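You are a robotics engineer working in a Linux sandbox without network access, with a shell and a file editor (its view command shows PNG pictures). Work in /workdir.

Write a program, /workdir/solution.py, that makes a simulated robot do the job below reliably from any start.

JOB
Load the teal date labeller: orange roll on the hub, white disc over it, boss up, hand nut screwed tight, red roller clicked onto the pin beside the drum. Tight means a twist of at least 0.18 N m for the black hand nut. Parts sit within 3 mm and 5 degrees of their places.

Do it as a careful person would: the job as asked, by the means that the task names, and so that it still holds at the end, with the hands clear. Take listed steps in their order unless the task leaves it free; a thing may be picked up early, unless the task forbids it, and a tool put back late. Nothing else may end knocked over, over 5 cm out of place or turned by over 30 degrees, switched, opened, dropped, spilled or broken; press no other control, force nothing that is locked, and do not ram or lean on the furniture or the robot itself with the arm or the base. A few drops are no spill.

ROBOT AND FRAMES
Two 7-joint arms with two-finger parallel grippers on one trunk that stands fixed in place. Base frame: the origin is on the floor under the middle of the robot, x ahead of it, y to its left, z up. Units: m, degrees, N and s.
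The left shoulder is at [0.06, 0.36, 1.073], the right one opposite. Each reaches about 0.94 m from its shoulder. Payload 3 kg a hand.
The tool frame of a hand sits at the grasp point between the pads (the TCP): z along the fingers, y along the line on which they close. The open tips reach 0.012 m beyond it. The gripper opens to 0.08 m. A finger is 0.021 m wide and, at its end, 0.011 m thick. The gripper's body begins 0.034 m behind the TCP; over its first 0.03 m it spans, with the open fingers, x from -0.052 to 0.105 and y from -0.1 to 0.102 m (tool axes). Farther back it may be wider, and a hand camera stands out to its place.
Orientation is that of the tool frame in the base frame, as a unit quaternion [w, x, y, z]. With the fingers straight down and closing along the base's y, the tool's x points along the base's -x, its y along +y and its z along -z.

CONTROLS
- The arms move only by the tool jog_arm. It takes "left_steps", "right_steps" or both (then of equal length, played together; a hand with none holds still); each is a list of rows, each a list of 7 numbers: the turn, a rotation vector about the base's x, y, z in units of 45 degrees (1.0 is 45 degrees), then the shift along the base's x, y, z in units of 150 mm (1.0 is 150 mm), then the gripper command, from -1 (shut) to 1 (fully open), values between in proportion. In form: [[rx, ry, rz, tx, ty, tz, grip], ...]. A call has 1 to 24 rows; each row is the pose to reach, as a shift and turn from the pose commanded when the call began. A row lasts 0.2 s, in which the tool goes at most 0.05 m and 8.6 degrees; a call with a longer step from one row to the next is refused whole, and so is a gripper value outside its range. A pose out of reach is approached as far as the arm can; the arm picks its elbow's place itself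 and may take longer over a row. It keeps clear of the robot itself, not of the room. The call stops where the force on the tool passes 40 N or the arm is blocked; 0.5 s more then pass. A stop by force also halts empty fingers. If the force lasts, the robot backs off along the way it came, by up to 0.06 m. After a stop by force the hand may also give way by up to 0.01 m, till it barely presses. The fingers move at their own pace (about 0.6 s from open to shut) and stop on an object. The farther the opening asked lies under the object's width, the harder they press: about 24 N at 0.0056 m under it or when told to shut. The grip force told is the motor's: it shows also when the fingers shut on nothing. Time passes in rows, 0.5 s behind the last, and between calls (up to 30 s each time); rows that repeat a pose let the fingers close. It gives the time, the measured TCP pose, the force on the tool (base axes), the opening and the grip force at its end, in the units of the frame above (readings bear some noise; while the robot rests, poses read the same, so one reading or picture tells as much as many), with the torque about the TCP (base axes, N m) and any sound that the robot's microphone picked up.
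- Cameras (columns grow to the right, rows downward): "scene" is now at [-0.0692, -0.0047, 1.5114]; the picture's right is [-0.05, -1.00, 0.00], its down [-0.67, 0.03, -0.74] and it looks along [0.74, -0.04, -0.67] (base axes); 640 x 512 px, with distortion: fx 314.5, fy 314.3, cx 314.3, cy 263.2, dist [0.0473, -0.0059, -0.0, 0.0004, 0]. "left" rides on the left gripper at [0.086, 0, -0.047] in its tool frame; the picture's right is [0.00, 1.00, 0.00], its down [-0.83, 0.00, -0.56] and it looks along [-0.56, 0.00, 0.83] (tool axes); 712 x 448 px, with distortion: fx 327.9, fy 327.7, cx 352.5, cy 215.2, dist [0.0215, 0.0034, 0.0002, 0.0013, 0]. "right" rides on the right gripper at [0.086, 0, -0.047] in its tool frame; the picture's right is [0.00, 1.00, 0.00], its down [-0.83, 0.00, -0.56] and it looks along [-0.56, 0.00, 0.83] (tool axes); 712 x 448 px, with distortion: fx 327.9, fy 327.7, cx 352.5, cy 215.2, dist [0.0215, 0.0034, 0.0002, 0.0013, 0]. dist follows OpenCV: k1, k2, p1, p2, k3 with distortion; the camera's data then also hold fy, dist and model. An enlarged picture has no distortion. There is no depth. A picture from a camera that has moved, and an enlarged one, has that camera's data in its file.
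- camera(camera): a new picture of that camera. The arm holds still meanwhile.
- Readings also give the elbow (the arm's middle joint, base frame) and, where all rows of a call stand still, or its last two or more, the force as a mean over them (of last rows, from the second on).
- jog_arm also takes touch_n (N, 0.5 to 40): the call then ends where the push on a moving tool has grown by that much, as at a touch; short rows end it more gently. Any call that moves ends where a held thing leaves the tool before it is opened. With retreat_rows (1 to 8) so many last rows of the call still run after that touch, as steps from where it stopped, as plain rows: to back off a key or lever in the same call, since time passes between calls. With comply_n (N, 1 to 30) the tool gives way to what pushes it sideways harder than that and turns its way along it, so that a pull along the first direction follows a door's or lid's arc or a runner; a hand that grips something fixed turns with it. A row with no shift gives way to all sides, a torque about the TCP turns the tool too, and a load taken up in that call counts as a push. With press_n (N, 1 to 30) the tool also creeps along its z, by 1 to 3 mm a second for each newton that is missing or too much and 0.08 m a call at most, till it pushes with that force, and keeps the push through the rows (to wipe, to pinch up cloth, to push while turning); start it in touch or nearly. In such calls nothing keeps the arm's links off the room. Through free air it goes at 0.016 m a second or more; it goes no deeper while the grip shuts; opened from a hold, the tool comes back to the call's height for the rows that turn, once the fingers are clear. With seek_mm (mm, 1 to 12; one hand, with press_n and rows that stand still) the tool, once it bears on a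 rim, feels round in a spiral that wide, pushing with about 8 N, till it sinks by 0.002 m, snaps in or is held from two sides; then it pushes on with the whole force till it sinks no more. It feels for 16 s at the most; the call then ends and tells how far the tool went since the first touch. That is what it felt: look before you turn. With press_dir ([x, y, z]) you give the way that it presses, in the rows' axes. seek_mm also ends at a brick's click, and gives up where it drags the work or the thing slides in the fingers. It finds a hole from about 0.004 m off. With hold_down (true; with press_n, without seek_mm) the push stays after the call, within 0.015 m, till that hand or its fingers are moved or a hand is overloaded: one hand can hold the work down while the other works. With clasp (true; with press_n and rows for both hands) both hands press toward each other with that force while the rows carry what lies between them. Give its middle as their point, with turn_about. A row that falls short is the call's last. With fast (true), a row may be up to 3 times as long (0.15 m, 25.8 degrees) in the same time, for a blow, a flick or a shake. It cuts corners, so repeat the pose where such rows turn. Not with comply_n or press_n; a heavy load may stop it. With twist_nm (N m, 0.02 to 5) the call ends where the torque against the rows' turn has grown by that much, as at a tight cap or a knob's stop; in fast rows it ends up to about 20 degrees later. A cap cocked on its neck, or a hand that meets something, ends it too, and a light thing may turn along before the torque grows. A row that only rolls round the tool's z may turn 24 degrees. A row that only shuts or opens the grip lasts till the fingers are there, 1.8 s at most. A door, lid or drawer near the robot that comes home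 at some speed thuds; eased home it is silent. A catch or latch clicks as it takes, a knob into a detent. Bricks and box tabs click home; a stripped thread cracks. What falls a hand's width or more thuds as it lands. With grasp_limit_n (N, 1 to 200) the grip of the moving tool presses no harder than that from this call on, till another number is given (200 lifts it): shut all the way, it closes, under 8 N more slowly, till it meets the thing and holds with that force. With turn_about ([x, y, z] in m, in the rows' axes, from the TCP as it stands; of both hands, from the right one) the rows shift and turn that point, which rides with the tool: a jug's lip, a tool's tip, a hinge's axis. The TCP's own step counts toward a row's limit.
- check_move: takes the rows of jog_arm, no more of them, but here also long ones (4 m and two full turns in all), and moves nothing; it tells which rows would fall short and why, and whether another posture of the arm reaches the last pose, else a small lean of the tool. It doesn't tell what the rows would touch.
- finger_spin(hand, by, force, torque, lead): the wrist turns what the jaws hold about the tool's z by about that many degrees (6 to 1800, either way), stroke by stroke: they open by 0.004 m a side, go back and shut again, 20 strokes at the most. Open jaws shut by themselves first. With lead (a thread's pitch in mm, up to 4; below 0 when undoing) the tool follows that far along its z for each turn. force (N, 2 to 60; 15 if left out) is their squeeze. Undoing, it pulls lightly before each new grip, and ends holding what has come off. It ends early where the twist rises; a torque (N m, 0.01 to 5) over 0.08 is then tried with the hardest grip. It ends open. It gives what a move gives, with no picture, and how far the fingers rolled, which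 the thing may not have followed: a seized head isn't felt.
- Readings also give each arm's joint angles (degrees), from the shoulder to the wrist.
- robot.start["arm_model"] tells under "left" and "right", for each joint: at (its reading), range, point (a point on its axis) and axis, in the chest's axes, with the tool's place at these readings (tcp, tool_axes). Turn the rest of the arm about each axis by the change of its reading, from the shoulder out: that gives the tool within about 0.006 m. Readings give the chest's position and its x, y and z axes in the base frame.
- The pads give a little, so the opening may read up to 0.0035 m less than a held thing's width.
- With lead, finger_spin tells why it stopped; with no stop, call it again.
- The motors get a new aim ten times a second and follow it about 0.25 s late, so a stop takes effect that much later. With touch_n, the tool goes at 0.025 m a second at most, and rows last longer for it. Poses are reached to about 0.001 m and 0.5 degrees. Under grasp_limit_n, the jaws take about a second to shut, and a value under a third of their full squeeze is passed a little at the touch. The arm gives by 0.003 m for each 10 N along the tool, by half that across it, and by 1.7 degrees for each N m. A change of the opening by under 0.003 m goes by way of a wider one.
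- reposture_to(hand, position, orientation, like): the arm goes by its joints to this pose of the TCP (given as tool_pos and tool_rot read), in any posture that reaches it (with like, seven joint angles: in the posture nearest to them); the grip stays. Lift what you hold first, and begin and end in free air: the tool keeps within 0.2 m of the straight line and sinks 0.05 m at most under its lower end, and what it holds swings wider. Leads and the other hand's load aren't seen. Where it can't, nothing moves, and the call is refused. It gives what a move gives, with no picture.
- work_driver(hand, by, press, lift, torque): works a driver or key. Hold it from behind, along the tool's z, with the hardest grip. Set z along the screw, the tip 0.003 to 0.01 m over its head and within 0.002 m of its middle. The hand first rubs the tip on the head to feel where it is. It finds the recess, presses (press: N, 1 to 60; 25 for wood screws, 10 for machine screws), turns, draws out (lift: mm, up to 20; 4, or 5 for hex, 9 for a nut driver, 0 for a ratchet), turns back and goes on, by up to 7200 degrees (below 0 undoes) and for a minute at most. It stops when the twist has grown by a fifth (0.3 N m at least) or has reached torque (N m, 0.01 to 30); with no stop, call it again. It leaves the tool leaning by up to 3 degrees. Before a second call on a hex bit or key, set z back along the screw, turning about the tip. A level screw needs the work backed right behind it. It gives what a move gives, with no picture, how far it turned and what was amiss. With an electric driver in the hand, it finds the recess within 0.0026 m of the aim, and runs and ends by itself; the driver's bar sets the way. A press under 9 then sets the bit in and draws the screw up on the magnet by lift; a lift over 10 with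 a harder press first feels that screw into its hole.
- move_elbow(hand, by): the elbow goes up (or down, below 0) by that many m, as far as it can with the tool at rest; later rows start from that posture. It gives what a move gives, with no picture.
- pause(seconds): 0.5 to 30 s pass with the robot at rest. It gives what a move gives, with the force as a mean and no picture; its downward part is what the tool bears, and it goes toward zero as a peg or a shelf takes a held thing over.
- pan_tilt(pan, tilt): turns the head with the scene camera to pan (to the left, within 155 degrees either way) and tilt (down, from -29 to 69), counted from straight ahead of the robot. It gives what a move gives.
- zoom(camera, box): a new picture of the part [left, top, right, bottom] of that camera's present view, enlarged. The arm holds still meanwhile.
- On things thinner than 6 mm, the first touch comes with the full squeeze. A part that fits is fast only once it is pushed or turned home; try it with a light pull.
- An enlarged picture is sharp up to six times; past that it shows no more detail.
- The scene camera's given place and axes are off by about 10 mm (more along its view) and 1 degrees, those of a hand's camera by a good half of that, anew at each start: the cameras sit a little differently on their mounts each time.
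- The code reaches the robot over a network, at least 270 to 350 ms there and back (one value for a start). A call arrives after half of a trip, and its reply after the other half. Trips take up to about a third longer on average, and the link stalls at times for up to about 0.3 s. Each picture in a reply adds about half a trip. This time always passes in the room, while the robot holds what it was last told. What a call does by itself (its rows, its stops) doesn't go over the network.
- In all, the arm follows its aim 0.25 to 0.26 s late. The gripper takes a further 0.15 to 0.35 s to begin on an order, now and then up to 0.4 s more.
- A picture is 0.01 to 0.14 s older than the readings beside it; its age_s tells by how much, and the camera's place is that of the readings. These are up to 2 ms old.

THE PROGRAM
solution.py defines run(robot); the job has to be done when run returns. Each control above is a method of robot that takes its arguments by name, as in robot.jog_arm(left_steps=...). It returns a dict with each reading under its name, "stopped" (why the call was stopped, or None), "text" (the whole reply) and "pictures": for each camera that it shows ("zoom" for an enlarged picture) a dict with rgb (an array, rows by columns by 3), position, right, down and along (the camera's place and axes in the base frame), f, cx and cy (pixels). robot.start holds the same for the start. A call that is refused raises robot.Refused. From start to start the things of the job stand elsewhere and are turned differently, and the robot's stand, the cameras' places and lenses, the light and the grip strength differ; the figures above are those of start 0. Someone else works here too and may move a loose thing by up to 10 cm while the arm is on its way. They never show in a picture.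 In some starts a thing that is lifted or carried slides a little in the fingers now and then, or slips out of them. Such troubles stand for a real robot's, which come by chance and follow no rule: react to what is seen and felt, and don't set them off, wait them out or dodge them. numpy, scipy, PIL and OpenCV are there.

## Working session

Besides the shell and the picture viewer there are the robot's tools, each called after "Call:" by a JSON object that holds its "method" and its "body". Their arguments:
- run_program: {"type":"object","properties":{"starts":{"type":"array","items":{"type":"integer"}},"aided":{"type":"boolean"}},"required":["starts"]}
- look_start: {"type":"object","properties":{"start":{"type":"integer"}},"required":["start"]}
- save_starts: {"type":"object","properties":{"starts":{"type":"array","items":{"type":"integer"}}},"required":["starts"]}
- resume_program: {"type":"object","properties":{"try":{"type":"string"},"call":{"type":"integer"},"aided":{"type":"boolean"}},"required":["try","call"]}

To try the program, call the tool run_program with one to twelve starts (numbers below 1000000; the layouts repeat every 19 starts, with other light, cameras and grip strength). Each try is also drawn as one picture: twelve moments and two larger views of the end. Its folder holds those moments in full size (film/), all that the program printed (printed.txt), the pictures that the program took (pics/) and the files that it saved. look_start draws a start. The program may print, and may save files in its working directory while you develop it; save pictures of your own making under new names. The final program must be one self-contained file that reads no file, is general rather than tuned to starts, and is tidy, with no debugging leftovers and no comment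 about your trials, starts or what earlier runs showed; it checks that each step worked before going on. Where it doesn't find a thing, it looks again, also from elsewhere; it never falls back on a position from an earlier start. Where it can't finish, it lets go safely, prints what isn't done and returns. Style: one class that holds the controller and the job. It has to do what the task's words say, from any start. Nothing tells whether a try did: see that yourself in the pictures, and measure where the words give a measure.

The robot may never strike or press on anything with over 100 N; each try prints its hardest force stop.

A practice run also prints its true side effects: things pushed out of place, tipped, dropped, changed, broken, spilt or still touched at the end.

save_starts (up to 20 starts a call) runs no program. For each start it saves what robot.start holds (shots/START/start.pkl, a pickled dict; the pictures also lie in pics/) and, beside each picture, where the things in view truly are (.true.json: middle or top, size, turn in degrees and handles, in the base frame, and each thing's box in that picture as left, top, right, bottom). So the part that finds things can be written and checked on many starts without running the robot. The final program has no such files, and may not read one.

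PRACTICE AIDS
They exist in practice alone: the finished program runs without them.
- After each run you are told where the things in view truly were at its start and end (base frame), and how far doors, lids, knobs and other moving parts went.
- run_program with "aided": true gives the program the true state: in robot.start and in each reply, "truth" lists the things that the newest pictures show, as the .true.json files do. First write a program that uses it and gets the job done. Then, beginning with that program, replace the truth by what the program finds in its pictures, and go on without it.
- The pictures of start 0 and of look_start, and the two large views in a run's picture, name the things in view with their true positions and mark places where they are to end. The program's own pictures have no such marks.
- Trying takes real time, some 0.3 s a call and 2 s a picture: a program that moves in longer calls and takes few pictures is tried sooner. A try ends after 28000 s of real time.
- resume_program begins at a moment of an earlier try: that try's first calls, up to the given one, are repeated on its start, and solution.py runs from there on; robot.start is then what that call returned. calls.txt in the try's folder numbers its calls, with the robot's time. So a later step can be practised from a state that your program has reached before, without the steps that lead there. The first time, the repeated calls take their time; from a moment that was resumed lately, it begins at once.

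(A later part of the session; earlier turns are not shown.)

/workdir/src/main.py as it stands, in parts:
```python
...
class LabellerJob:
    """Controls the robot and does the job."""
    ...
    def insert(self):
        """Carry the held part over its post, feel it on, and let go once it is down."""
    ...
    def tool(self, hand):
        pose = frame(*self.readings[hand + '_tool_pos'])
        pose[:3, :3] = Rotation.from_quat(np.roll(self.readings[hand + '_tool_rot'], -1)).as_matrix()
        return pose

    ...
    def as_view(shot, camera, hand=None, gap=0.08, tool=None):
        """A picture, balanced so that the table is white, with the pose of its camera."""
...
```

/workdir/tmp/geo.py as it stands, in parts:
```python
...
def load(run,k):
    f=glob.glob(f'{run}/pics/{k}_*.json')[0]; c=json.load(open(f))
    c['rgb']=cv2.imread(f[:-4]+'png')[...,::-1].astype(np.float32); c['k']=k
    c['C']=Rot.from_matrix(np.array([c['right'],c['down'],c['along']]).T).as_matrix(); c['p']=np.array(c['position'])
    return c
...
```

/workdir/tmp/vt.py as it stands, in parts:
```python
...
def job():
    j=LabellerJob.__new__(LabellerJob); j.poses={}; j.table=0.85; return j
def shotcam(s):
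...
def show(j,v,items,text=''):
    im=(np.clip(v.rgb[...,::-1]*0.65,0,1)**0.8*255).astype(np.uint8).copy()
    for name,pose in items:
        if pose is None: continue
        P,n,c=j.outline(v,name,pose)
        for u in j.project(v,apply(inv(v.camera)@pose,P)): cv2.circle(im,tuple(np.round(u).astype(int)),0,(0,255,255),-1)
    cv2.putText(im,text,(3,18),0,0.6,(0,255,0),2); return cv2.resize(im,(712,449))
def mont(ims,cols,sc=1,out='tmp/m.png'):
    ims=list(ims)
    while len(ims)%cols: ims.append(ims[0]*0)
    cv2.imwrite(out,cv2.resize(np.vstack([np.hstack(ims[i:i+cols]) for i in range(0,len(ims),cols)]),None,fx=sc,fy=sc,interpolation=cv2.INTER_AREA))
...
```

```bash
            name, self.load = self.load.name, None
            raise RuntimeError(f'the {name} slipped out of the fingers')
        return reply

    def move(self, hand, goal, step=0.04, spin=7.5, **options):
        """Go straight to a pose; False if the hand was stopped on the way."""
        for _ in range(8):
            poses = self.between(self.tool(hand), goal, step, spin)
            if self.jog(hand, poses[:22], **options)['stopped']:
                return False
            if len(poses) <= 22:
                break
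        return True

    def settle(self, hand, goal):
        """Go to a pose nearby and work off the play of the joints."""
        for _ in range(5):
            here = self.tool(hand)
            if norm(here[:3, 3] - goal[:3, 3]) < 0.0005 and norm(turn(here, goal)) < 0.6:
                return
            if not self.move(hand, goal, step=0.012):
                raise RuntimeError('the hand was stopped')
        if norm(self.tool(hand)[:3, 3] - goal[:3, 3]) > 0.003:
            raise RuntimeError('the hand does not get to its place')

    def set_gap(self, hand, gap):
        """Open or shut the fingers; gives the opening that they reach."""
        self.opening[hand] = gap
        return self.jog(hand, [self.tool(hand)] * 2)[hand + '_finger_gap']

    def rise(self, hand):
        self.move(hand, raised(self.tool(hand), LOOK), step=0.015)

    def park(self, hand):
        if norm(self.tool(hand)[:3, 3] - PARKED[hand][:3, 3]) > 0.02:
            self.follow_route(hand, PARKED[hand])

    def travel(self, hand, goal, gap=None):
        """Bring one hand to a pose in free air, the other one being out of the way."""
        for other in SHOULDERS:
            if other != hand:
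                self.park(other)
        if gap is not None and gap != self.opening[hand]:
            self.set_gap(hand, gap)
        self.follow_route(hand, goal)

    def follow_route(self, hand, goal):
        """Take the lowest way to a pose on which the hand and its load keep clear of everything."""
        start, gap = self.tool(hand), self.readings[hand + '_finger_gap']
        load = self.load if self.load and self.load.hand == hand else None
        wanted = min(0.015 if load else 0.03, *(self.clearance(end, gap, load=load) - 0.001 for end in (start, goal)))
        routes = []
        for height, back in itertools.product((0.0, 0.125, 0.15, OVERVIEW), (0.0, 0.04, 0.08)):
            level = max(self.table + height, min(max(start[2, 3], goal[2, 3]), self.table + OVERVIEW))
            route = [self.drawn_in(hand, raised(end, max(level - end[2, 3], 0)), back) for end in (start, goal)] + [goal]
            room = min(self.clearance(pose, gap, load=load)
                       for a, b in zip([start] + route, route) for pose in self.between(a, b, 0.015))
            routes.append((room, route))
            if room >= wanted:
                break
        room, route = max(routes, key=lambda option: option[0])
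        if room < min(wanted, 0.003):
            raise RuntimeError('there is no clear way for the hand')
        for pose in route:
            if len(self.between(self.tool(hand), pose, 0.002, 1)) > 1:
                if not self.move(hand, pose, step=0.02 if load else 0.04):
                    raise RuntimeError('the hand was stopped on its way')

    # ------------------------------------------------------------------ looking

    @staticmethod
    def camera_pose(shot):
        pose = frame(*shot['position'])
        pose[:3, :3] = Rotation.from_matrix(np.c_[shot['right'], shot['down'], shot['along']]).as_matrix()
        return pose

    def look(self, camera):
        """A new picture of a camera's whole view, free of distortion."""
        rows, columns = self.robot.start['pictures'][camera]['rgb'].shape[:2]
        shot = self.robot.zoom(camera=camera, box=[0, 0, columns, rows])['pictures']['zoom']
        if camera == 'scene':
            return self.as_view(shot, self.camera_pose(shot))
        tool = self.tool(camera)
        return self.as_view(shot, tool @ self.mounts[camera], camera, self.readings[camera + '_finger_gap'], tool)

    def look_from_above(self, hand, point, twist=0, lean=0, back=0.12, aside=0.0):
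        """A view of a point on the table from a height at which the hand clears everything."""
        tool = (frame(*point[:2], self.table + OVERVIEW, rz=self.bearing(hand, point) + twist)
                @ frame(-back, -aside) @ DOWN @ frame(ry=-lean))
        self.travel(hand, self.drawn_in(hand, tool), gap=None if self.load else 0.08)
        return self.look(hand)

    def find_from_head(self):
        """A view of the head camera that shows the labeller."""
        pan, tilt = self.robot.start['head pan, tilt']
        for turn_by in (0, -25, 25, -50, 50):
            if turn_by:
                self.readings.update(self.robot.pan_tilt(pan=pan + turn_by, tilt=tilt))
            view = self.look('scene')
            if self.footprint(view, TEAL, 0.024) is not None:
                return view
        raise RuntimeError('the labeller is not to be seen')

    def view_labeller(self, hand, guess):
        """Views of the labeller from all sides, each with the pose that it suggests."""
        views = []
        for twist, lean, back, aside in ((0, 0, 0.10, 0), (-70, 0, 0.02, 0.06), (0, 22, 0.19, 0.06),
                                         (70, 0, 0.02, -0.06), (0, -18, 0.03, -0.06)):
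            view = self.look_from_above(hand, guess[:3, 3], twist, lean, back, aside)
            view.labeller = self.sight_labeller(view, (0.01, 0.01, 0.015, 1, 1, 5))
            if view.labeller is not None:
                guess = view.labeller
                views.append(view)
        if len(views) < 4:
            raise RuntimeError(f'the {hand} camera does not see the labeller well')
        return views

    def calibrate(self, views, table_play):
        """Find the labeller's pose and the camera's mount that explain all these views."""
        x, y = np.mean([view.labeller[:2, 3] for view in views], axis=0)
        pose, share = self.fit(views, 'labeller', frame(x, y, self.table, rz=heading(views[-1].labeller)),
                               (0.02, 0.02, table_play, 0, 0, 5, 0.01, 0.01, 0.015, 1.5, 1.5, 1.5),
                               (0.018, 0.012, 0.008, 0.004, 0.002, 0.0012))
        if share < 0.7:
            raise RuntimeError('the views of the labeller do not agree')
        self.poses['labeller'], self.table = pose, pose[2, 3]
        self.mounts[views[0].hand] = inv(views[0].tool) @ views[0].camera

    def map_crate(self, scene, labeller_seen, views):
        """Place the crate, which the hands must keep clear of, from the head's view and then from a hand's."""
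        pose = self.footprint(scene, BLUE, 0.17)
        if pose is not None:
            pose = frame(*self.poses['labeller'][:3, 3] - labeller_seen[:3, 3]) @ pose
            pose[2, 3] = self.table
            self.poses['crate'] = self.fit(views, 'crate', pose, (0.02, 0.02, 0, 0, 0, 4), (0.03, 0.015, 0.008))[0]

    def search(self, name, only_hand=None):
        """Look over the table, from one place after another, until that thing is found."""
        middle = self.poses['labeller'][:3, 3]
        last_seen = self.poses[name][:3, 3] if name in self.poses else middle
        places = [((last_seen + middle) / 2, 0), (last_seen, 40), (middle + [0, 0.18, 0], -30),
                  (middle + [0, -0.15, 0], 30), (middle + [-0.12, 0, 0], 0), (middle + [0.1, 0, 0], -60),
                  (middle + [0.1, 0, 0], 60)]
        for point, twist in places:
            hand = only_hand or min(SHOULDERS, key=lambda hand: norm(point - SHOULDERS[hand]))
            self.overview = self.look_from_above(hand, point, twist)
            if name in self.take_stock(self.overview):
                return
        raise RuntimeError(f'the {name} is not to be seen')

    def take_stock(self, view):
        """Update the places of the labeller and of the loose parts; gives the names of those seen."""
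        seen = []
        if self.follow_labeller(view) or self.follow_labeller(view, self.sight_labeller(view, (0.01, 0.01, 0, 0, 0, 5))):
            seen.append('labeller')
        for name in PARTS:
            if name not in self.fitted and not (self.load and self.load.name == name):
                pose = self.find_part(view, name)
                if pose is not None:
                    self.poses[name] = pose
                    seen.append(name)
        return seen

    def follow_labeller(self, view, guess=None):
        """Measure the labeller anew near its known pose, or near a guess; tell whether it is there."""
        known = self.poses['labeller']
        pose, share = self.fit([view], 'labeller', known if guess is None else guess,
                               (0.002, 0.002, 0, 0, 0, 1.5), (0.005, 0.0025, 0.0012))
        if share < SURE:
            return False
        for name in self.fitted + ['labeller']:
            self.poses[name] = pose @ inv(known) @ self.poses[name]
        return True

    def find_part(self, view, name):
        """The pose of a loose part anywhere in the view, or None."""
        found = [self.place_part(view, name, frame(x, y, self.table), 0.008 if name == 'disc' else 0.024)
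                 for x, y in self.spots(view, name)]
        pose, share = max(found, key=lambda option: option[1], default=(None, 0))
        return pose if share > SURE + 0.1 else None

    def track(self, view, name, near, spread, height_play=0.0007):
        """The pose of a part that should be about there, or None."""
        pose, share = self.place_part(view, name, near, spread, height_play)
        return pose if share > SURE else None

    def place_part(self, view, name, near, spread, height_play=0.0007):
        """The pose within spread of this one that best fits the view, with the share of its outline that is seen."""
        step = max(0.001, spread / 12)
        steps = np.arange(-spread, spread + step / 2, step)
        spins = (0, 11, 22, 34) if name == 'nut' else (0,)
        score, pose = self.scan(view, name, [near @ frame(rz=spin) for spin in spins], grid(steps, steps, [0]), step)
        if score < 0.4:
            return pose, 0
        return self.fit([view], name, pose, (0.003, 0.003, height_play, 0, 0, 10 * (name == 'nut')),
                        (0.003, 0.002, 0.001))

    def measure_load(self, view):
        """Measure how the held part lies in the fingers, which it may have slid in."""
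        name, tool = self.load.name, view.tool
        play = (0.002, 0.0005, 0.002, 1, 3, 10 * (name == 'nut'))
        pose, share = self.fit([view], name, tool @ self.load.grip, play, (0.002, 0.001), tool)
        if share < 0.8:
            tilts = [tool @ frame(ry=tilt) @ self.load.grip @ frame(rz=spin) for tilt in range(-30, 31, 5)
                     for spin in ((0, 15, 30) if name == 'nut' else (0,))]
            shifts = grid(np.arange(-0.012, 0.0121, 0.001), [0], np.arange(-0.008, 0.0161, 0.001)) @ tool[:3, :3].T
            slid = self.fit([view], name, self.scan(view, name, tilts, shifts, 0.001)[1], play, (0.002, 0.001), tool)
            pose, share = max((pose, share), slid, key=lambda option: option[1])
        if share < 0.5:
            raise RuntimeError(f'the {name} cannot be made out between the fingers')
        self.load.grip = inv(tool) @ pose

    def spots(self, view, name):
        """Places on the table round the labeller that stand out the way this part does, best first."""
        contrast, radius, height = PARTS[name].spot
        steps = np.arange(-0.42, 0.42, 0.002)
        places = self.poses['labeller'][:3, 3] + grid(steps, steps, [height]).reshape(len(steps), -1, 3)
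        top = self.sample(view.rgb - 1, self.project(view, apply(inv(view.camera), places))) @ contrast
        top = cv2.GaussianBlur(top, (0, 0), radius / 0.004)
        around = [np.roll(top, shift, (0, 1)) for shift in np.round(lathe([(radius, 0)], sides=12)[:, :2] * 1e6).astype(int)]
        stand_out = top - np.sort(around, axis=0)[-4]
        peaks = (stand_out == cv2.dilate(stand_out, np.ones((9, 9)))) & (stand_out > 0.05)
        return places[peaks][np.argsort(-stand_out[peaks])][:16, :2]

    def patch(self, view, colour):
        """The outline pixels of the largest patch in the labeller's teal or the crate's blue, if any."""
        r, g, b = cv2.GaussianBlur(view.rgb, (0, 0), 1.0).transpose(2, 0, 1)
        if colour is TEAL:
            mask = (g - r > 0.33 * g + 0.02) & (b > 0.65 * g) & (b < 1.15 * g)
        else:
            mask = (b - g > 0.33 * b + 0.02) & (g > 0.9 * r)
        mask = cv2.morphologyEx(mask.astype(np.uint8), cv2.MORPH_CLOSE, np.ones((5, 5), np.uint8))
        shapes = cv2.findContours(mask, cv2.RETR_EXTERNAL, cv2.CHAIN_APPROX_SIMPLE)[0]
        largest = max(shapes, key=cv2.contourArea, default=None)
        if largest is None or cv2.contourArea(largest) < (0.04 * view.f) ** 2:
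            return None
        return cv2.convexHull(largest)[:, 0].astype(float)

    def footprint(self, view, colour, height):
        """The pose of the upright box of that colour and height, its long side along x, if it is in view."""
        pixels = self.patch(view, colour)
        if pixels is None:
            return None
        low, high = (self.on_plane(view, pixels, self.table + z)[:, :2].astype(np.float32) for z in (0, height))
        area, both = cv2.intersectConvexConvex(1000 * low, 1000 * high)
        if area < 2500:
            return None
        (x, y), (length, width), angle = cv2.minAreaRect(both)
        return frame(x / 1000, y / 1000, self.table, rz=angle + 90 * (length < width))

    def sight_labeller(self, view, play):
        """The labeller's pose from its colour and outline in one view, or None."""
        rough = self.footprint(view, TEAL, 0.024)
        if rough is None:
            return None
        fits = [self.fit([view], 'labeller', rough @ frame(rz=half), play, (0.012, 0.008, 0.004, 0.002, 0.001))
                for half in (0, 180)]
        pose, share = max(fits, key=lambda fit: fit[1])
        return pose if share > SURE else None

E
cat > src/e_tail.py <<'E'

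def run(robot):
    LabellerJob(robot).run()
E
cat src/a_head.py src/b_job.py src/d_vision.py src/e_tail.py > src/main.py; rm src/a_head.py src/b_job.py src/d_vision.py src/e_tail.py
cat > src/debug.py <<'E'


# ---- development wrapper ----
import pickle as _pk, traceback as _tb, time as _tm
np.set_printoptions(precision=4, suppress=True, linewidth=220)
def _d(T): return 'None' if T is None else f'{(T[:3,3]*1000).round(1)} yaw {heading(T):.1f} slant {slant(T):.1f}'
_N={'labeller':'date labeller','roll':'orange label roll','disc':'white guide disc','nut':'black hand nut','roller':'red ink roller','crate':'picking crate'}
class Dev(LabellerJob):
    def __init__(s,robot):
        super().__init__(robot); s.log=[]; s.truth={}; s.ncall=0; s.quiet=False
        for nm in ('jog_arm','zoom','pan_tilt','pause','check_move','camera'):
            def wrap(f,nm=nm):
                def g(**k):
                    r=f(**k); s.ncall+=1
                    for t in r.get('truth',[]) or []: s.truth[t['name']]=t
                    s.lastreply=r; return r
                return g
            if not hasattr(s,'_R'): s._R=Record(start=robot.start,Refused=robot.Refused)
            setattr(s._R,nm,wrap(getattr(robot,nm)))
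        s.robot=s._R
    def tr(s,name):
        t=s.truth.get(_N[name]); return '' if not t else f"truth {t['centre']} yaw {t.get('yaw')} tilt {t.get('tilt')} {t.get('foot_top_z')}"
    def jog(s,hand,poses,**o):
        try: return super().jog(hand,poses,**o)
        finally:
            r=s.readings; T=s.tool(hand); extra={k:v for k,v in s.lastreply.items() if k not in s.robot.start and 'mean' not in k and 'allow' not in k and k!='truth'}
            if not s.quiet or r['stopped'] or 'twist_nm' in o:
                print(f"   c{s.ncall} t{r['time']} {hand[0]} n{len(poses)} {o or ''} at {(T[:3,3]*1000).round(1)} yaw {heading(T):.0f} err {((T[:3,3]-poses[-1][:3,3])*1000).round(1)} {norm(turn(T,poses[-1])):.1f} F{r[hand+'_force']} T{r[hand+'_wrist_torque']} gap {r[hand+'_finger_gap']} {r[hand+'_grip_force']} {r['stopped'] or ''} {extra or ''}")
    def look(s,c):
        v=super().look(c)
        s.log.append(dict(cam=c,shot={k:s.lastreply['pictures']['zoom'][k] for k in ('rgb','f','cx','cy')},camera=v.camera.copy(),tool=v.tool,gap=v.gap,poses={k:p.copy() for k,p in s.poses.items()},load=s.load and dict(vars(s.load)),fitted=list(s.fitted),table=s.table,truth=dict(s.truth),call=s.ncall,mounts=dict(s.mounts),who=_tb.extract_stack()[-2].name))
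        print(f'  LOOK {len(s.log)-1} c{s.ncall} {c} {s.log[-1]["who"]}'); return v
    def fit(s,views,name,pose,play,*a,**k):
        r=super().fit(views,name,pose,play,*a,**k); who=_tb.extract_stack(limit=4)
        if 'find_part' not in [w.name for w in who] and 'sight_labeller' not in [w.name for w in who]:
            print(f'  fit {name} [{who[-2].name}] {_d(r[0])} share {r[1]:.2f} moved {((r[0][:3,3]-pose[:3,3])*1000).round(1)} {s.tr(name)}')
        return r
    def find_part(s,v,name):
        r=super().find_part(v,name); print('  find',name,_d(r),s.tr(name)); return r
    def measure_load(s,v):
        g=s.load.grip.copy(); super().measure_load(v); n=s.load.grip
        print('  LOAD',s.load.name,'change',((n[:3,3]-g[:3,3])*1000).round(1),turn(g,n).round(1),'now',(n[:3,3]*1000).round(1))
    def calibrate(s,v,table_play):
        super().calibrate(v,table_play); print('  table',round(s.table,4))
    def feel_table_height(s,h):
        super().feel_table_height(h); print('  felt table',round(s.table,4))
    def plan(s,name):
        t=_tm.time(); r=super().plan(name); print('  PLAN',name,r[0],'lean %.0f'%slant(r[1],DOWN),r[2],'%.1fs'%(_tm.time()-t)); return r
    def sweep(s,*a):
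        r=super().sweep(*a); print('  SWEEP',r); return r
    def stroke(s,*a,**k):
        s.quiet=True
        try: return super().stroke(*a,**k)
        finally: s.quiet=False
def run(robot):
    j=Dev(robot); t=_tm.time()
    try: j.run()
    except Exception: print('CRASH',_tb.format_exc())
    finally:
        _pk.dump(j.log,open('log.pkl','wb')); print('real',round(_tm.time()-t),'cpu',round(_tm.process_time()),'calls',j.ncall,'sim',j.readings['time'])
E
cat > dev.sh <<'E'
#!/bin/sh
cat /workdir/src/main.py /workdir/src/debug.py > /workdir/solution.py; python3 -m py_compile /workdir/solution.py
E
chmod +x dev.sh; ./dev.sh; python3 - <<'E'
import sys; sys.path.insert(0,'/workdir/src')
from main import *
print(len(HAND_BODY), np.round(lathe([(0.025, 0)], sides=12)[:, :2] * 1e6).astype(int)[:3])
E
```

```text
2454 [[25  0]
 [22 12]
 [13 22]]
```

Call:
{"method": "run_program", "body": {"starts": [0], "aided": true}}

```text
start 0: the program ran to its end; ended at 547 s after 291 calls; force stops 0; side effects: none; picture: runs/010_start0/film.png
truly, at the start (base frame, m): date labeller middle [0.634, -0.038, 0.887], turned 14.0 degrees; orange label roll middle [0.583, 0.153, 0.861], turned 45.0 degrees; white guide disc middle [0.704, 0.151, 0.858], turned -52.0 degrees; black hand nut middle [0.658, -0.21, 0.858], turned 68.0 degrees; red ink roller middle [0.721, -0.152, 0.87], turned -10.0 degrees; bench scale tare button middle [0.789, 0.275, 0.869], slid to -0.0 (shut 0.0, open 0.002)
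truly, at the end (base frame, m): date labeller middle [0.634, -0.038, 0.887], turned 14.0 degrees; orange label roll middle [0.59, -0.048, 0.885], turned 28.0 degrees; white guide disc middle [0.515, 0.122, 0.858], turned -55.0 degrees; black hand nut middle [0.658, -0.21, 0.858], turned 68.0 degrees; red ink roller middle [0.721, -0.152, 0.87], turned -10.0 degrees
truly, parts that move: bench scale tare button slides from 0 (shut) to 2 (open) mm: -0 at the start, -0 to -0 on the way, -0 at the end; ink pad lid turns from 0 (shut) to 175 (open) degrees: -0 at the start, -0 to -0 on the way, -0 at the end; scale power switch turns from -9 (shut) to 9 (open) degrees: -9 at the start, -9 to -9 on the way, -9 at the end; print key slides from 0 (shut) to 3 (open) mm: -0 at the start, -0 to -0 on the way, -0 at the end; printer lid latch slides from 0 (shut) to 7 (open) mm: -0 at the start, -0 to -0 on the way, -0 at the end; printer power switch turns from -9 (shut) to 9 (open) degrees: -9 at the start, -9 to -9 on the way, -9 at the end
518.8 l n1  at [ 472.2  105.4 1070.1] yaw -32 err [-0.2  0.4 -0.4] 0.5 F[-0.1, -0.2, 0.2] T[-0.02, 0.0, -0.01] gap 0.08 0.1  
  LOOK 69 c279 left look_from_above
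  fit labeller [follow_labeller] [633.4 -37.5 850.5] yaw 14.3 slant 0.0 share 0.74 moved [-0.8 -0.1  0. ] truth [0.634, -0.038, 0.887] yaw 14.0 tilt 0 [0.85, 0.924]
  find disc [514.3 121.7 850.6] yaw -0.0 slant 0.0 truth [0.515, 0.122, 0.858] yaw -55.0 tilt 0 [0.85, 0.866]
  find nut [ 656.7 -208.5  850.5] yaw 33.1 slant 0.0 truth [0.658, -0.21, 0.858] yaw 68.0 tilt 0 [0.85, 0.867]
  find roller [ 720.6 -150.9  850.4] yaw -0.0 slant 0.0 truth [0.721, -0.152, 0.87] yaw -10.0 tilt 0 [0.85, 0.89]
  PLAN disc right lean 0 right 1.9s
   c280 t525.5 l n9  at [ 402.5  398.7 1199.2] yaw -0 err [ 2.5 -1.3 -0.8] 0.4 F[0.3, -0.3, -0.1] T[0.02, 0.01, -0.01] gap 0.08 0.0  
   c281 t526.7 l n1  at [ 399.7  399.8 1200.1] yaw 0 err [-0.3 -0.2  0.1] 0.2 F[-0.7, 1.1, -0.3] T[0.0, -0.02, -0.03] gap 0.08 0.0  
   c282 t531.3 r n14  at [ 514.5  121.7 1073.6] yaw 47 err [0.2 0.  3.1] 0.1 F[0.4, 0.4, -0.7] T[0.01, -0.01, -0.01] gap 0.0464 0.0  
   c283 t533.8 r n4  at [512.7 123.9 916.2] yaw 47 err [-1.6  2.2 -1.4] 0.1 F[0.2, -0.2, -0.3] T[0.0, -0.05, -0.01] gap 0.0464 0.1  
  LOOK 70 c284 right pick
  fit disc [place_part] [514.7 121.7 851.4] yaw -0.0 slant 0.0 share 0.92 moved [-0.5 -0.   0.7] truth [0.515, 0.122, 0.858] yaw -55.0 tilt 0 [0.85, 0.866]
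   c285 t535.9 r n3  at [515.5 120.1 881.3] yaw 47 err [ 0.8 -1.6 -2.1] 0.5 F[-0.1, 0.1, -0.4] T[0.03, -0.01, -0.01] gap 0.0464 0.1  
   c286 t536.9 r n1  at [514.4 122.  883.4] yaw 47 err [-0.3  0.3  0. ] 0.1 F[-0.6, 0.0, 0.2] T[0.01, 0.01, 0.04] gap 0.0464 0.1  
   c287 t538.5 r n1 {'touch_n': 4} at [515.3 120.9 866.8] yaw 47 err [ 0.6 -0.8 -1.6] 0.0 F[-1.0, 0.8, 0.2] T[-0.02, -0.02, -0.01] gap 0.0464 0.1  
  LOOK 71 c288 right pick
   c289 t540.8 r n4  at [515.4 120.9 918.4] yaw 47 err [0.1 0.  1.6] 0.1 F[0.1, 0.3, 0.5] T[0.01, 0.01, 0.03] gap 0.0464 0.0  
Trying to put the disc over the roll: the disc is no longer where it was.
   c290 t542.5 r n4  at [ 514.3  121.6 1070.1] yaw 47 err [-1.1  0.7 -0.4] 0.2 F[0.8, -1.0, 0.1] T[-0.03, -0.01, -0.02] gap 0.0464 0.0  
   c291 t546.9 r n14  at [ 399.8 -369.8 1198.6] yaw 0 err [-0.2  0.2 -1.4] 0.5 F[-0.3, -1.1, 0.1] T[-0.02, 0.02, 0.01] gap 0.0464 0.2  
Done: clear the hands.
Not done: put the disc over the roll; put the nut on the stud; screw the nut tight; click the roller onto its pin
real 593 cpu 55 calls 291 sim 546.9
```

```bash
cd /workdir; head -150 runs/010_start0/printed.txt | cut -c1-250
```

```text
   c1 t2.7 l n6  at [ 399.8  400.3 1199. ] yaw -0 err [-0.2  0.3 -1. ] 0.0 F[0.2, 0.5, 0.4] T[-0.01, -0.01, -0.04] gap 0.0799 0.1  
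   c2 t5.6 r n6  at [ 401.2 -370.1 1201.1] yaw -0 err [ 1.2 -0.1  1.1] 0.0 F[0.0, 0.0, 0.2] T[-0.01, -0.02, -0.02] gap 0.0801 0.0  
  LOOK 0 c3 scene find_from_head
   c4 t9.6 r n9  at [ 545.2 -105.  1070.1] yaw 28 err [-1.   0.3  0.1] 0.2 F[0.4, 0.2, 0.7] T[-0.01, 0.03, -0.01] gap 0.0801 0.1  
  LOOK 1 c5 right look_from_above
   c6 t14.0 r n10  at [ 592.4  -64.7 1069. ] yaw -41 err [-0.1 -0.8 -1. ] 0.1 F[0.2, 0.2, 0.1] T[0.02, 0.0, 0.01] gap 0.0801 0.1  
  LOOK 2 c7 right look_from_above
   c8 t18.2 r n13  at [ 502.  -185.6 1070. ] yaw 29 err [0.6 1.4 0. ] 0.3 F[1.0, -0.4, 0.5] T[0.01, 0.0, 0.0] gap 0.0801 0.0  
  LOOK 3 c9 right look_from_above
   c10 t22.4 r n13  at [ 587.6  -64.9 1070.1] yaw 99 err [ 0.  -1.   0.1] 0.3 F[1.1, 0.5, 0.1] T[-0.04, 0.0, 0.02] gap 0.0801 0.0  
  LOOK 4 c11 right look_from_above
   c12 t26.4 r n12  at [ 577.4    6.2 1070.3] yaw 30 err [-1.1 -0.5  0.3] 0.3 F[0.8, -0.4, 0.2] T[0.0, 0.01, -0.02] gap 0.0801 0.0  
  LOOK 5 c13 right look_from_above
  fit labeller [calibrate] [634.3 -37.6 850.5] yaw 14.4 slant 0.0 share 0.93 moved [-6.4 -2.5  0.5] truth [0.634, -0.038, 0.887] yaw 14.0 tilt 0 [0.85, 0.924]
  table 0.8505
  fit crate [map_crate] [1036.3  -93.1  850.5] yaw -179.6 slant 0.0 share 0.81 moved [-7.   7.5  0. ] 
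   c14 t29.6 r n2  at [ 577.6    6.  1070.1] yaw 30 err [ 0.2 -0.2 -0.2] 0.3 F[-0.2, 0.1, -0.9] T[0.0, -0.04, 0.02] gap 0.0 19.2  
   c15 t31.0 r n3  at [ 592.5  -53.7 1070.2] yaw 30 err [-1.  -0.2  0.1] 0.3 F[-0.6, -0.3, -0.2] T[-0.01, 0.01, 0.05] gap 0.0 18.8  
   c16 t32.5 r n3  at [594.3 -51.9 957.4] yaw 30 err [0.8 1.6 0.9] 0.4 F[0.3, 0.2, -0.5] T[0.01, 0.03, 0.0] gap 0.0 18.9  
   c17 t33.7 r n2  at [594.1 -53.8 943.1] yaw 31 err [ 0.6 -0.3 -1.4] 0.3 F[-0.6, -0.3, 0.0] T[0.05, 0.0, 0.0] gap 0.0 18.2  
   c18 t34.8 r n1  at [592.8 -53.3 944.1] yaw 31 err [-0.7  0.2 -0.4] 0.4 F[-0.6, 0.7, -0.1] T[0.01, 0.04, 0.01] gap 0.0 18.8  
   c19 t35.9 r n1  at [593.9 -53.8 945. ] yaw 31 err [ 0.4 -0.3  0.5] 0.3 F[-0.4, 0.2, -0.6] T[-0.02, -0.01, 0.02] gap 0.0 18.8  
   c20 t37.0 r n1  at [593.1 -53.9 945.1] yaw 30 err [-0.4 -0.4  0.6] 0.4 F[-0.7, 0.3, -0.3] T[0.0, 0.03, 0.0] gap 0.0 18.8  
   c21 t38.0 r n1  at [593.3 -53.7 944. ] yaw 31 err [-0.2 -0.2 -0.5] 0.4 F[0.8, -0.1, -0.2] T[-0.02, -0.01, -0.04] gap 0.0 19.4  
   c22 t40.9 r n14 {'touch_n': 2} at [593.7 -53.3 936.5] yaw 30 err [0.2 0.2 6. ] 0.1 F[0.9, 0.1, 1.4] T[0.01, -0.02, -0.01] gap 0.0 19.1 stopped in row 10 (right hand): the force on the tool changed by as much as was asked; the commanded pose now li
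   c23 t42.6 r n4  at [594.4 -53.6 986. ] yaw 30 err [ 0.7 -0.3 -0.5] 0.0 F[0.9, 0.2, 0.3] T[-0.02, 0.0, 0.0] gap 0.0 18.6  
   c24 t44.5 r n2  at [594.7 -53.6 986. ] yaw 30 err [0.3 0.  0. ] 0.0 F[0.2, 0.9, -0.8] T[0.02, 0.0, 0.0] gap 0.08 0.1  
  felt table 0.8505
  fit labeller [calibrate] [634.3 -37.7 850.5] yaw 14.3 slant 0.0 share 0.93 moved [-6.4 -2.5  0. ] truth [0.634, -0.038, 0.887] yaw 14.0 tilt 0 [0.85, 0.924]
  table 0.8505
   c25 t46.4 r n3  at [ 594.   -53.8 1071. ] yaw 30 err [-0.7 -0.2  0.5] 0.0 F[0.0, 0.5, -0.9] T[-0.04, -0.02, 0.0] gap 0.08 0.0  
   c26 t49.2 r n10  at [ 399.3 -371.1 1199.4] yaw -0 err [-0.7 -1.1 -0.6] 0.2 F[-0.4, 0.7, 0.4] T[-0.05, 0.01, 0.04] gap 0.08 0.1  
   c27 t53.1 l n11  at [ 550.1   18.2 1073. ] yaw -35 err [-2.  -1.1  2.5] 0.3 F[1.0, -0.2, -0.2] T[0.0, -0.01, 0.02] gap 0.0799 0.0  
   c28 t55.0 l n1  at [ 552.5   18.7 1069.3] yaw -35 err [ 0.4 -0.6 -1.2] 0.5 F[0.2, 0.1, -0.1] T[-0.01, 0.01, 0.01] gap 0.0799 0.1  
  LOOK 6 c29 left look_from_above
   c30 t58.7 l n10  at [ 584.8   -6.8 1069.3] yaw -105 err [ 0.7  2.6 -1.2] 0.3 F[0.4, -0.3, -1.0] T[-0.02, -0.03, 0.01] gap 0.0799 0.1  
   c31 t59.8 l n1  at [ 583.5   -9.5 1070.3] yaw -105 err [-0.6 -0.1 -0.2] 0.2 F[0.4, -0.5, -0.2] T[0.0, 0.05, 0.0] gap 0.0799 0.0  
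  LOOK 7 c32 left look_from_above
   c33 t64.1 l n13  at [ 440.    19.5 1071.1] yaw -35 err [0.9 0.2 0.6] 0.8 F[-0.1, 1.8, -0.8] T[-0.04, 0.0, 0.01] gap 0.0799 0.0  
   c34 t65.1 l n1  at [ 438.9   19.  1070.5] yaw -35 err [-0.2 -0.3  0. ] 0.4 F[-0.9, 0.2, -0.4] T[0.02, 0.04, -0.03] gap 0.0799 0.0  
  LOOK 8 c35 left look_from_above
   c36 t69.2 l n13  at [ 588.2  -10.2 1069.2] yaw 35 err [-0.7 -1.3 -1.3] 0.5 F[0.2, -0.4, -1.5] T[-0.01, -0.02, -0.03] gap 0.0799 0.0  
  LOOK 9 c37 left look_from_above
   c38 t73.3 l n12  at [ 650.    29.  1071.6] yaw -35 err [0.2 1.  1.1] 0.5 F[-0.6, -0.3, 1.1] T[0.0, 0.01, 0.02] gap 0.0799 0.1  
  LOOK 10 c39 left look_from_above
  fit labeller [calibrate] [634.5 -37.8 850.5] yaw 14.4 slant 0.0 share 0.92 moved [-1.3  4.8  0. ] truth [0.634, -0.038, 0.887] yaw 14.0 tilt 0 [0.85, 0.924]
  table 0.8505
Done: survey the table.
   c40 t77.5 l n12  at [ 400.4  397.5 1199. ] yaw 0 err [ 0.4 -2.5 -1. ] 0.4 F[0.4, -1.1, -0.6] T[0.02, 0.1, -0.02] gap 0.0799 0.1  
   c41 t78.5 l n1  at [ 399.8  400.5 1200.1] yaw -0 err [-0.2  0.5  0.1] 0.6 F[0.0, -0.5, -0.3] T[-0.02, 0.01, 0.0] gap 0.0799 0.0  
   c42 t81.3 r n9  at [ 528.   -94.7 1070.9] yaw 29 err [-1.8  1.8  0.4] 0.2 F[-0.7, 0.7, -0.2] T[0.04, -0.03, 0.02] gap 0.08 0.0  
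   c43 t82.3 r n1  at [ 530.5  -97.2 1071. ] yaw 29 err [ 0.7 -0.7  0.5] 0.5 F[-0.6, -0.4, -0.2] T[0.0, -0.06, 0.01] gap 0.08 0.1  
  LOOK 11 c44 right look_from_above
  fit labeller [follow_labeller] [634.2 -37.9 850.5] yaw 14.4 slant 0.0 share 0.95 moved [-0.3 -0.1  0. ] truth [0.634, -0.038, 0.887] yaw 14.0 tilt 0 [0.85, 0.924]
  find roll [582.9 154.4 850.4] yaw -0.0 slant 0.0 truth [0.583, 0.153, 0.861] yaw 45.0 tilt 0 [0.85, 0.872]
  find disc [704.3 152.5 850.4] yaw -0.0 slant 0.0 truth [0.704, 0.151, 0.858] yaw -52.0 tilt 0 [0.85, 0.866]
  find nut [ 657.9 -209.4  850.4] yaw 22.0 slant 0.0 truth [0.658, -0.21, 0.858] yaw 68.0 tilt 0 [0.85, 0.867]
  find roller [ 721.3 -151.5  850.4] yaw -0.0 slant 0.0 truth [0.721, -0.152, 0.87] yaw -10.0 tilt 0 [0.85, 0.89]
  PLAN roll left lean 0 left 2.5s
   c45 t90.1 r n9  at [ 400.2 -367.1 1200.6] yaw 0 err [0.2 2.9 0.6] 0.2 F[0.1, -0.5, -0.1] T[-0.02, -0.01, -0.01] gap 0.08 0.0  
   c46 t92.0 r n1  at [ 400.1 -371.1 1199.5] yaw 0 err [ 0.1 -1.1 -0.5] 0.3 F[0.5, -0.5, -0.5] T[-0.02, 0.0, -0.01] gap 0.08 0.1  
   c47 t93.2 l n2  at [ 399.7  400.7 1200.1] yaw -0 err [ 0.  -0.1  0. ] 0.0 F[-0.7, -0.7, -0.5] T[-0.02, 0.0, -0.02] gap 0.0799 0.1  
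   c48 t96.8 l n9  at [ 582.6  156.6 1072.2] yaw -21 err [-0.3  2.2  1.7] 0.5 F[0.8, -0.2, -0.8] T[0.06, -0.01, 0.02] gap 0.0799 0.1  
   c49 t99.2 l n4  at [582.2 152.7 920.3] yaw -22 err [-0.7 -1.7 -0.1] 0.5 F[0.3, -0.3, 0.3] T[0.0, 0.0, -0.03] gap 0.0799 0.1  
  LOOK 12 c50 left pick
  fit roll [place_part] [584.2 152.9 850.5] yaw -0.0 slant 0.0 share 0.88 moved [ 0.3 -0.5  0.1] truth [0.583, 0.153, 0.861] yaw 45.0 tilt 0 [0.85, 0.872]
   c51 t101.3 l n3  at [584.5 153.9 887.1] yaw -21 err [ 0.3  1.  -1.4] 0.3 F[-0.3, -0.2, 1.3] T[-0.02, -0.02, 0.0] gap 0.0799 0.2  
   c52 t102.3 l n1  at [584.6 153.2 888.8] yaw -21 err [0.4 0.3 0.3] 0.4 F[0.6, -0.6, 0.4] T[-0.04, 0.01, -0.03] gap 0.0799 0.1  
   c53 t103.5 l n1  at [584.4 152.8 887.6] yaw -21 err [ 0.2 -0.1 -0.9] 0.3 F[0.5, -0.1, -0.1] T[-0.01, 0.0, 0.01] gap 0.0799 0.0  
   c54 t104.6 l n1  at [584.6 152.9 889.3] yaw -21 err [ 0.4 -0.   0.8] 0.3 F[-0.3, -0.7, 0.4] T[-0.02, -0.02, 0.01] gap 0.0799 0.1  
   c55 t105.7 l n1  at [584.1 152.8 888.8] yaw -21 err [-0.1 -0.1  0.3] 0.4 F[0.4, 0.5, 0.1] T[0.01, 0.01, -0.03] gap 0.0799 0.0  
   c56 t107.3 l n1 {'touch_n': 4} at [584.2 152.5 869. ] yaw -21 err [-0.  -0.4 -1.5] 0.2 F[0.6, 1.3, 0.0] T[-0.01, 0.05, 0.0] gap 0.0799 0.0  
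  LOOK 13 c57 left pick
  fit roll [place_part] [583.6 153.3 850.6] yaw -0.0 slant 0.0 share 0.91 moved [-0.7  0.4  0.1] truth [0.583, 0.153, 0.861] yaw 45.0 tilt 0 [0.85, 0.872]
   c58 t109.2 l n1  at [584.3 153.4 871.6] yaw -21 err [0.7 0.1 1. ] 0.3 F[-0.1, 0.3, -0.7] T[0.05, -0.02, 0.01] gap 0.0799 0.0  
   c59 t110.3 l n1  at [583.2 153.4 870.3] yaw -21 err [-0.4  0.1 -0.3] 0.6 F[-0.7, 1.0, 0.5] T[-0.02, 0.04, 0.0] gap 0.0799 0.1  
   c60 t112.7 l n2  at [583.3 153.3 870.4] yaw -21 err [ 0.1 -0.1  0.1] 0.0 F[0.4, -0.3, 0.5] T[-0.01, -0.02, -0.01] gap 0.0548 23.8  
   c61 t114.6 l n5  at [583.7 153.5 921.3] yaw -21 err [0.1 0.2 0.7] 0.3 F[0.2, 0.2, -0.5] T[-0.01, -0.02, -0.01] gap 0.0548 23.7  
   c62 t116.3 l n3  at [582.8 153.3 975.3] yaw -21 err [-0.9 -0.2 -0.2] 0.4 F[0.4, -0.1, -0.5] T[0.0, 0.05, 0.04] gap 0.0548 23.9  
   c63 t119.4 l n11  at [589.5 -48.  977.8] yaw -38 err [-0.9  1.   2.3] 0.4 F[-0.3, 0.6, -0.2] T[-0.04, 0.0, -0.02] gap 0.0548 23.3  
   c64 t120.5 l n1  at [591.2 -49.6 957.7] yaw -37 err [ 0.8 -0.6 -0.6] 0.3 F[0.0, -0.1, 0.0] T[-0.01, -0.02, 0.01] gap 0.0548 23.9  
  LOOK 14 c65 left hover
  fit roll [measure_load] [591.7 -49.7 938.1] yaw -16.0 slant 0.4 share 0.95 moved [ 0.2 -0.1  0.2] truth [0.591, -0.049, 0.948] yaw 28.0 tilt 0 [0.937, 0.959]
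  LOAD roll change [-0.2  0.  -0.2] [-0.1 -0.1 -0. ] now [-0.6  0.  19.5]
  fit labeller [follow_labeller] [635.1 -38.3 850.5] yaw 14.5 slant 0.0 share 0.52 moved [ 0.9 -0.4  0. ] truth [0.634, -0.038, 0.887] yaw 14.0 tilt 0 [0.85, 0.924]
   c66 t123.2 l n6  at [ 590.5  -50.2 1069.6] yaw -37 err [-0.7 -0.6 -0.9] 0.2 F[0.7, -0.7, -1.2] T[0.0, 0.01, 0.01] gap 0.0548 24.1  
   c67 t125.1 l n5  at [ 536.9   31.9 1069.3] yaw -35 err [ 1.3  1.4 -1.2] 0.1 F[-0.6, 0.3, 0.3] T[0.01, 0.0, -0.01] gap 0.0548 24.2  
   c68 t126.1 l n1  at [ 535.8   30.5 1071.3] yaw -35 err [0.2 0.  0.8] 0.1 F[-0.1, 0.0, -0.3] T[0.02, 0.01, -0.01] gap 0.0548 24.0  
  LOOK 15 c69 left look_from_above
  fit labeller [follow_labeller] [635.1 -37.9 850.5] yaw 14.4 slant 0.0 share 0.59 moved [0.9 0.  0. ] truth [0.634, -0.038, 0.887] yaw 14.0 tilt 0 [0.85, 0.924]
  fit labeller [follow_labeller] [635.1 -37.9 850.5] yaw 14.4 slant 0.0 share 0.59 moved [0.9 0.  0. ] truth [0.634, -0.038, 0.887] yaw 14.0 tilt 0 [0.85, 0.924]
  find disc [704.9 151.8 850.5] yaw -0.0 slant 0.0 truth [0.704, 0.151, 0.858] yaw -52.0 tilt 0 [0.85, 0.866]
  find nut None truth [0.658, -0.21, 0.858] yaw 68.0 tilt 0 [0.85, 0.867]
  find roller None truth [0.721, -0.152, 0.87] yaw -10.0 tilt 0 [0.85, 0.89]
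   c70 t130.1 l n6  at [ 515.2  -50.1 1071.1] yaw 5 err [ 0.5 -1.2  0.6] 0.5 F[0.6, -0.3, -0.9] T[0.01, -0.06, 0.02] gap 0.0548 23.9  
  LOOK 16 c71 left look_from_above
  fit labeller [follow_labeller] [634.  -38.1 850.5] yaw 14.1 slant 0.0 share 0.53 moved [-0.2 -0.2  0. ] truth [0.634, -0.038, 0.887] yaw 14.0 tilt 0 [0.85, 0.924]
  fit labeller [follow_labeller] [634.  -38.1 850.5] yaw 14.1 slant 0.0 share 0.53 moved [-0.2 -0.2  0. ] truth [0.634, -0.038, 0.887] yaw 14.0 tilt 0 [0.85, 0.924]
  find disc [703.8 151.4 850.5] yaw -0.0 slant 0.0 truth [0.704, 0.151, 0.858] yaw -52.0 tilt 0 [0.85, 0.866]
  find nut [ 657.3 -209.4  850.4] yaw 23.6 slant 0.0 truth [0.658, -0.21, 0.858] yaw 68.0 tilt 0 [0.85, 0.867]
  find roller None truth [0.721, -0.152, 0.87] yaw -10.0 tilt 0 [0.85, 0.89]
   c72 t135.4 l n15  at [ 557.5  235.1 1070.5] yaw -50 err [-0.8  0.   0. ] 0.5 F[-0.8, 0.3, -0.1] T[0.0, 0.01, -0.02] gap 0.0548 23.4  
  LOOK 17 c73 left look_from_above
  fit labeller [follow_labeller] [634.3 -38.7 850.5] yaw 14.4 slant 0.0 share 0.22 moved [ 0.1 -0.8  0. ] truth [0.634, -0.038, 0.887] yaw 14.0 tilt 0 [0.85, 0.924]
  fit labeller [follow_labeller] [634.3 -38.7 850.5] yaw 14.4 slant 0.0 share 0.22 moved [ 0.1 -0.8  0. ] truth [0.634, -0.038, 0.887] yaw 14.0 tilt 0 [0.85, 0.924]
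  find disc [703.9 151.6 850.5] yaw -0.0 slant 0.0 truth [0.704, 0.151, 0.858] yaw -52.0 tilt 0 [0.85, 0.866]
  find nut None truth [0.658, -0.21, 0.858] yaw 68.0 tilt 0 [0.85, 0.867]
  find roller None truth [0.721, -0.152, 0.87] yaw -10.0 tilt 0 [0.85, 0.89]
   c74 t142.0 l n20  at [ 517.7 -158.5 1071. ] yaw -14 err [0.1 1.  0.5] 0.4 F[-0.5, 0.3, -1.1] T[-0.03, 0.05, 0.01] gap 0.0548 24.0  
  LOOK 18 c75 left look_from_above
  fit labeller [follow_labeller] [634.7 -36.7 850.5] yaw 14.5 slant 0.0 share 0.95 moved [0.5 1.2 0. ] truth [0.634, -0.038, 0.887] yaw 14.0 tilt 0 [0.85, 0.924]
  find disc [704.2 153.4 850.4] yaw -0.0 slant 0.0 truth [0.704, 0.151, 0.858] yaw -52.0 tilt 0 [0.85, 0.866]
  find nut None truth [0.658, -0.21, 0.858] yaw 68.0 tilt 0 [0.85, 0.867]
  find roller None truth [0.721, -0.152, 0.87] yaw -10.0 tilt 0 [0.85, 0.89]
   c76 t145.8 l n7  at [ 589.9  -49.4 1070.8] yaw -37 err [-0.9 -1.6  0.3] 0.3 F[0.1, 0.0, 0.2] T[0.02, 0.01, -0.01] gap 0.0548 24.1  
   c77 t147.9 l n6  at [590.6 -46.2 957.6] yaw -38 err [-0.2  1.6 -0.5] 0.3 F[-0.3, 0.6, -0.4] T[-0.01, -0.01, -0.01] gap 0.0548 24.3  
  LOOK 19 c78 left hover
  fit roll [measure_load] [591.  -46.3 938.1] yaw -16.3 slant 0.2 share 0.95 moved [-0.   0.1  0. ] truth [0.59, -0.046, 0.949] yaw 28.0 tilt 0 [0.938, 0.96]
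  LOAD roll change [ 0.1  0.  -0. ] [-0.1  0.1 -0. ] now [-0.5  0.  19.5]
  fit labeller [follow_labeller] [634.5 -37.6 850.5] yaw 14.4 slant 0.0 share 0.52 moved [-0.2 -0.8  0. ] truth [0.634, -0.038, 0.887] yaw 14.0 tilt 0 [0.85, 0.924]
   c79 t150.7 l n6  at [ 589.7  -48.  1069.6] yaw -38 err [-0.9 -1.8 -0.9] 0.1 F[0.1, -0.1, -1.0] T[-0.01, -0.02, 0.02] gap 0.0548 23.9  
   c80 t152.7 l n5  at [ 536.7   31.6 1069.2] yaw -35 err [ 0.8  0.2 -1.3] 0.2 F[-0.1, 0.0, 0.1] T[0.05, -0.02, 0.02] gap 0.0548 24.0  
  LOOK 20 c81 left look_from_above
  fit labeller [follow_labeller] [635.  -37.5 850.5] yaw 14.5 slant 0.0 share 0.58 moved [ 0.3 -0.8  0. ] truth [0.634, -0.038, 0.887] yaw 14.0 tilt 0 [0.85, 0.924]
  fit labeller [follow_labeller] [635.  -37.5 850.5] yaw 14.5 slant 0.0 share 0.58 moved [ 0.3 -0.8  0. ] truth [0.634, -0.038, 0.887] yaw 14.0 tilt 0 [0.85, 0.924]
  find disc [704.5 152.1 850.5] yaw -0.0 slant 0.0 truth [0.704, 0.151, 0.858] yaw -52.0 tilt 0 [0.85, 0.866]
  find nut None truth [0.658, -0.21, 0.858] yaw 68.0 tilt 0 [0.85, 0.867]
  find roller None truth [0.721, -0.152, 0.87] yaw -10.0 tilt 0 [0.85, 0.89]
   c82 t156.2 l n6  at [ 516.2  -45.6 1071.8] yaw 5 err [1.  2.4 1.3] 0.4 F[-0.3, 0.2, -0.3] T[-0.02, 0.0, -0.05] gap 0.0548 23.9  
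   c83 t157.3 l n1  at [ 515.   -48.5 1070.2] yaw 5 err [-0.2 -0.5 -0.3] 0.2 F[0.1, -0.5, -0.6] T[0.01, 0.05, -0.03] gap 0.0548 24.0  
  LOOK 21 c84 left look_from_above
  fit labeller [follow_labeller] [634.3 -38.  850.5] yaw 14.5 slant 0.0 share 0.54 moved [-0.4 -1.3  0. ] truth [0.634, -0.038, 0.887] yaw 14.0 tilt 0 [0.85, 0.924]
  fit labeller [follow_labeller] [634.3 -38.  850.5] yaw 14.5 slant 0.0 share 0.54 moved [-0.4 -1.3  0. ] truth [0.634, -0.038, 0.887] yaw 14.0 tilt 0 [0.85, 0.924]
  find disc [704.  151.7 850.5] yaw -0.0 slant 0.0 truth [0.704, 0.151, 0.858] yaw -52.0 tilt 0 [0.85, 0.866]
  find nut [ 658.1 -209.8  850.4] yaw 23.4 slant 0.0 truth [0.658, -0.21, 0.858] yaw 68.0 tilt 0 [0.85, 0.867]
  find roller None truth [0.721, -0.152, 0.87] yaw -10.0 tilt 0 [0.85, 0.89]
   c85 t162.6 l n15  at [ 557.6  236.4 1070.7] yaw -50 err [-1.   0.3  0.2] 0.6 F[0.3, -1.1, -0.4] T[0.02, 0.02, -0.04] gap 0.0548 24.2  
  LOOK 22 c86 left look_from_above
  fit labeller [follow_labeller] [634.7 -38.9 850.5] yaw 14.7 slant 0.0 share 0.25 moved [ 0.  -2.2  0. ] truth [0.634, -0.038, 0.887] yaw 14.0 tilt 0 [0.85, 0.924]
  fit labeller [follow_labeller] [634.7 -38.9 850.5] yaw 14.7 slant 0.0 share 0.25 moved [ 0.  -2.2  0. ] truth [0.634, -0.038, 0.887] yaw 14.0 tilt 0 [0.85, 0.924]
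  find disc [704.9 150.8 850.5] yaw -0.0 slant 0.0 truth [0.704, 0.151, 0.858] yaw -52.0 tilt 0 [0.85, 0.866]
  find nut None truth [0.658, -0.21, 0.858] yaw 68.0 tilt 0 [0.85, 0.867]
  find roller None truth [0.721, -0.152, 0.87] yaw -10.0 tilt 0 [0.85, 0.89]
   c87 t169.0 l n20  at [ 518.7 -159.3 1071.1] yaw -14 err [ 0.7 -0.7  0.6] 0.6 F[-0.5, -0.2, -0.2] T[-0.06, 0.0, 0.04] gap 0.0548 23.6  
  LOOK 23 c88 left look_from_above
  fit labeller [follow_labeller] [635.2 -36.8 850.5] yaw 14.3 slant 0.0 share 0.94 moved [ 0.5 -0.   0. ] truth [0.634, -0.038, 0.887] yaw 14.0 tilt 0 [0.85, 0.924]
  find disc [705.5 154.  850.5] yaw -0.0 slant 0.0 truth [0.704, 0.151, 0.858] yaw -52.0 tilt 0 [0.85, 0.866]
  find nut None truth [0.658, -0.21, 0.858] yaw 68.0 tilt 0 [0.85, 0.867]
  find roller None truth [0.721, -0.152, 0.87] yaw -10.0 tilt 0 [0.85, 0.89]
   c89 t172.7 l n7  at [ 590.3  -48.1 1071.3] yaw -37 err [-1.  -0.3  0.8] 0.7 F[-0.2, 0.8, 0.1] T[0.07, -0.04, 0.0] gap 0.0548 23.5  
```

```bash
cd /workdir; cat >> tmp/vt.py <<'E'
def replay(e):
    j=job(); j.poses={k:p.copy() for k,p in e['poses'].items()}; j.table=e['table']; j.fitted=list(e['fitted']); j.load=e['load'] and Record(**e['load']); j.mounts=e['mounts']
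    v=LabellerJob.as_view(e['shot'],e['camera'].copy(),None if e['cam']=='scene' else e['cam'],e['gap'],e['tool'])
    return j,v
def rlog(run):
    import glob
    return pickle.load(open(glob.glob(f'runs/{run}*/log.pkl')[0],'rb'))
E
cat > tmp/sh.py <<'E'
import sys; sys.path.insert(0,'tmp')
from vt import *
run,cols,sc=sys.argv[1],int(sys.argv[2]),float(sys.argv[3]); log=rlog(run); ims=[]
for a in sys.argv[4:]:
    raw=a.endswith('r'); i=int(a.rstrip('r')); e=log[i]; j,v=replay(e)
    items=list(j.poses.items())+([(j.load.name,v.tool@j.load.grip)] if j.load and v.hand==j.load.hand else [])
    ims.append(show(j,v,[] if raw else items,f"{i} {e['who']}"))
mont(ims,cols,sc)
E
sed -i 's/j.poses={}; j.table=0.85; return j/j.poses={}; j.table=0.85; j.load=None; j.fitted=[]; return j/' tmp/vt.py
grep -n "Trying\|Done\|press_n\|PLAN" runs/010_start0/printed.txt | cut -c1-420; python3 tmp/sh.py 010 3 0.85 11 14 70 71 71r 69
```

```text
48:Done: survey the table.
59:  PLAN roll left lean 0 left 2.5s
193:   c107 t212.1 l n2 {'press_n': 10, 'seek_mm': 3, 'press_dir': [0, 0, -1]} at [589.9 -48.1 894.3] yaw -38 err [ -0.4  -0.7 -23.9] 0.6 F[1.3, -0.3, 0.3] T[0.03, 0.02, 0.01] gap 0.0548 23.9 stopped in row 2 (left hand): it sank and bears again, or is held from two sides; the commanded pose is now the measured one {'the left tool went since the first touch': [-0.001, 0.0007, -0.0001], 'stopped in row 2 (left hand)':
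201:Done: put the roll on the hub.
211:  PLAN disc left lean 0 left 1.4s
225:Trying to put the disc over the roll: the disc is no longer where it was.
234:  PLAN disc left lean 0 left 1.3s
290:Trying to put the disc over the roll: the disc cannot be made out between the fingers.
307:  PLAN disc right lean 0 right 2.9s
429:Trying to put the disc over the roll: the disc cannot be lined up with its post.
447:  PLAN disc right lean 0 right 1.9s
460:Trying to put the disc over the roll: the disc is no longer where it was.
470:  PLAN disc right lean 0 right 1.9s
481:Trying to put the disc over the roll: the disc is no longer where it was.
492:  PLAN disc right lean 0 right 1.9s
504:Trying to put the disc over the roll: the disc is no longer where it was.
507:Done: clear the hands.
```

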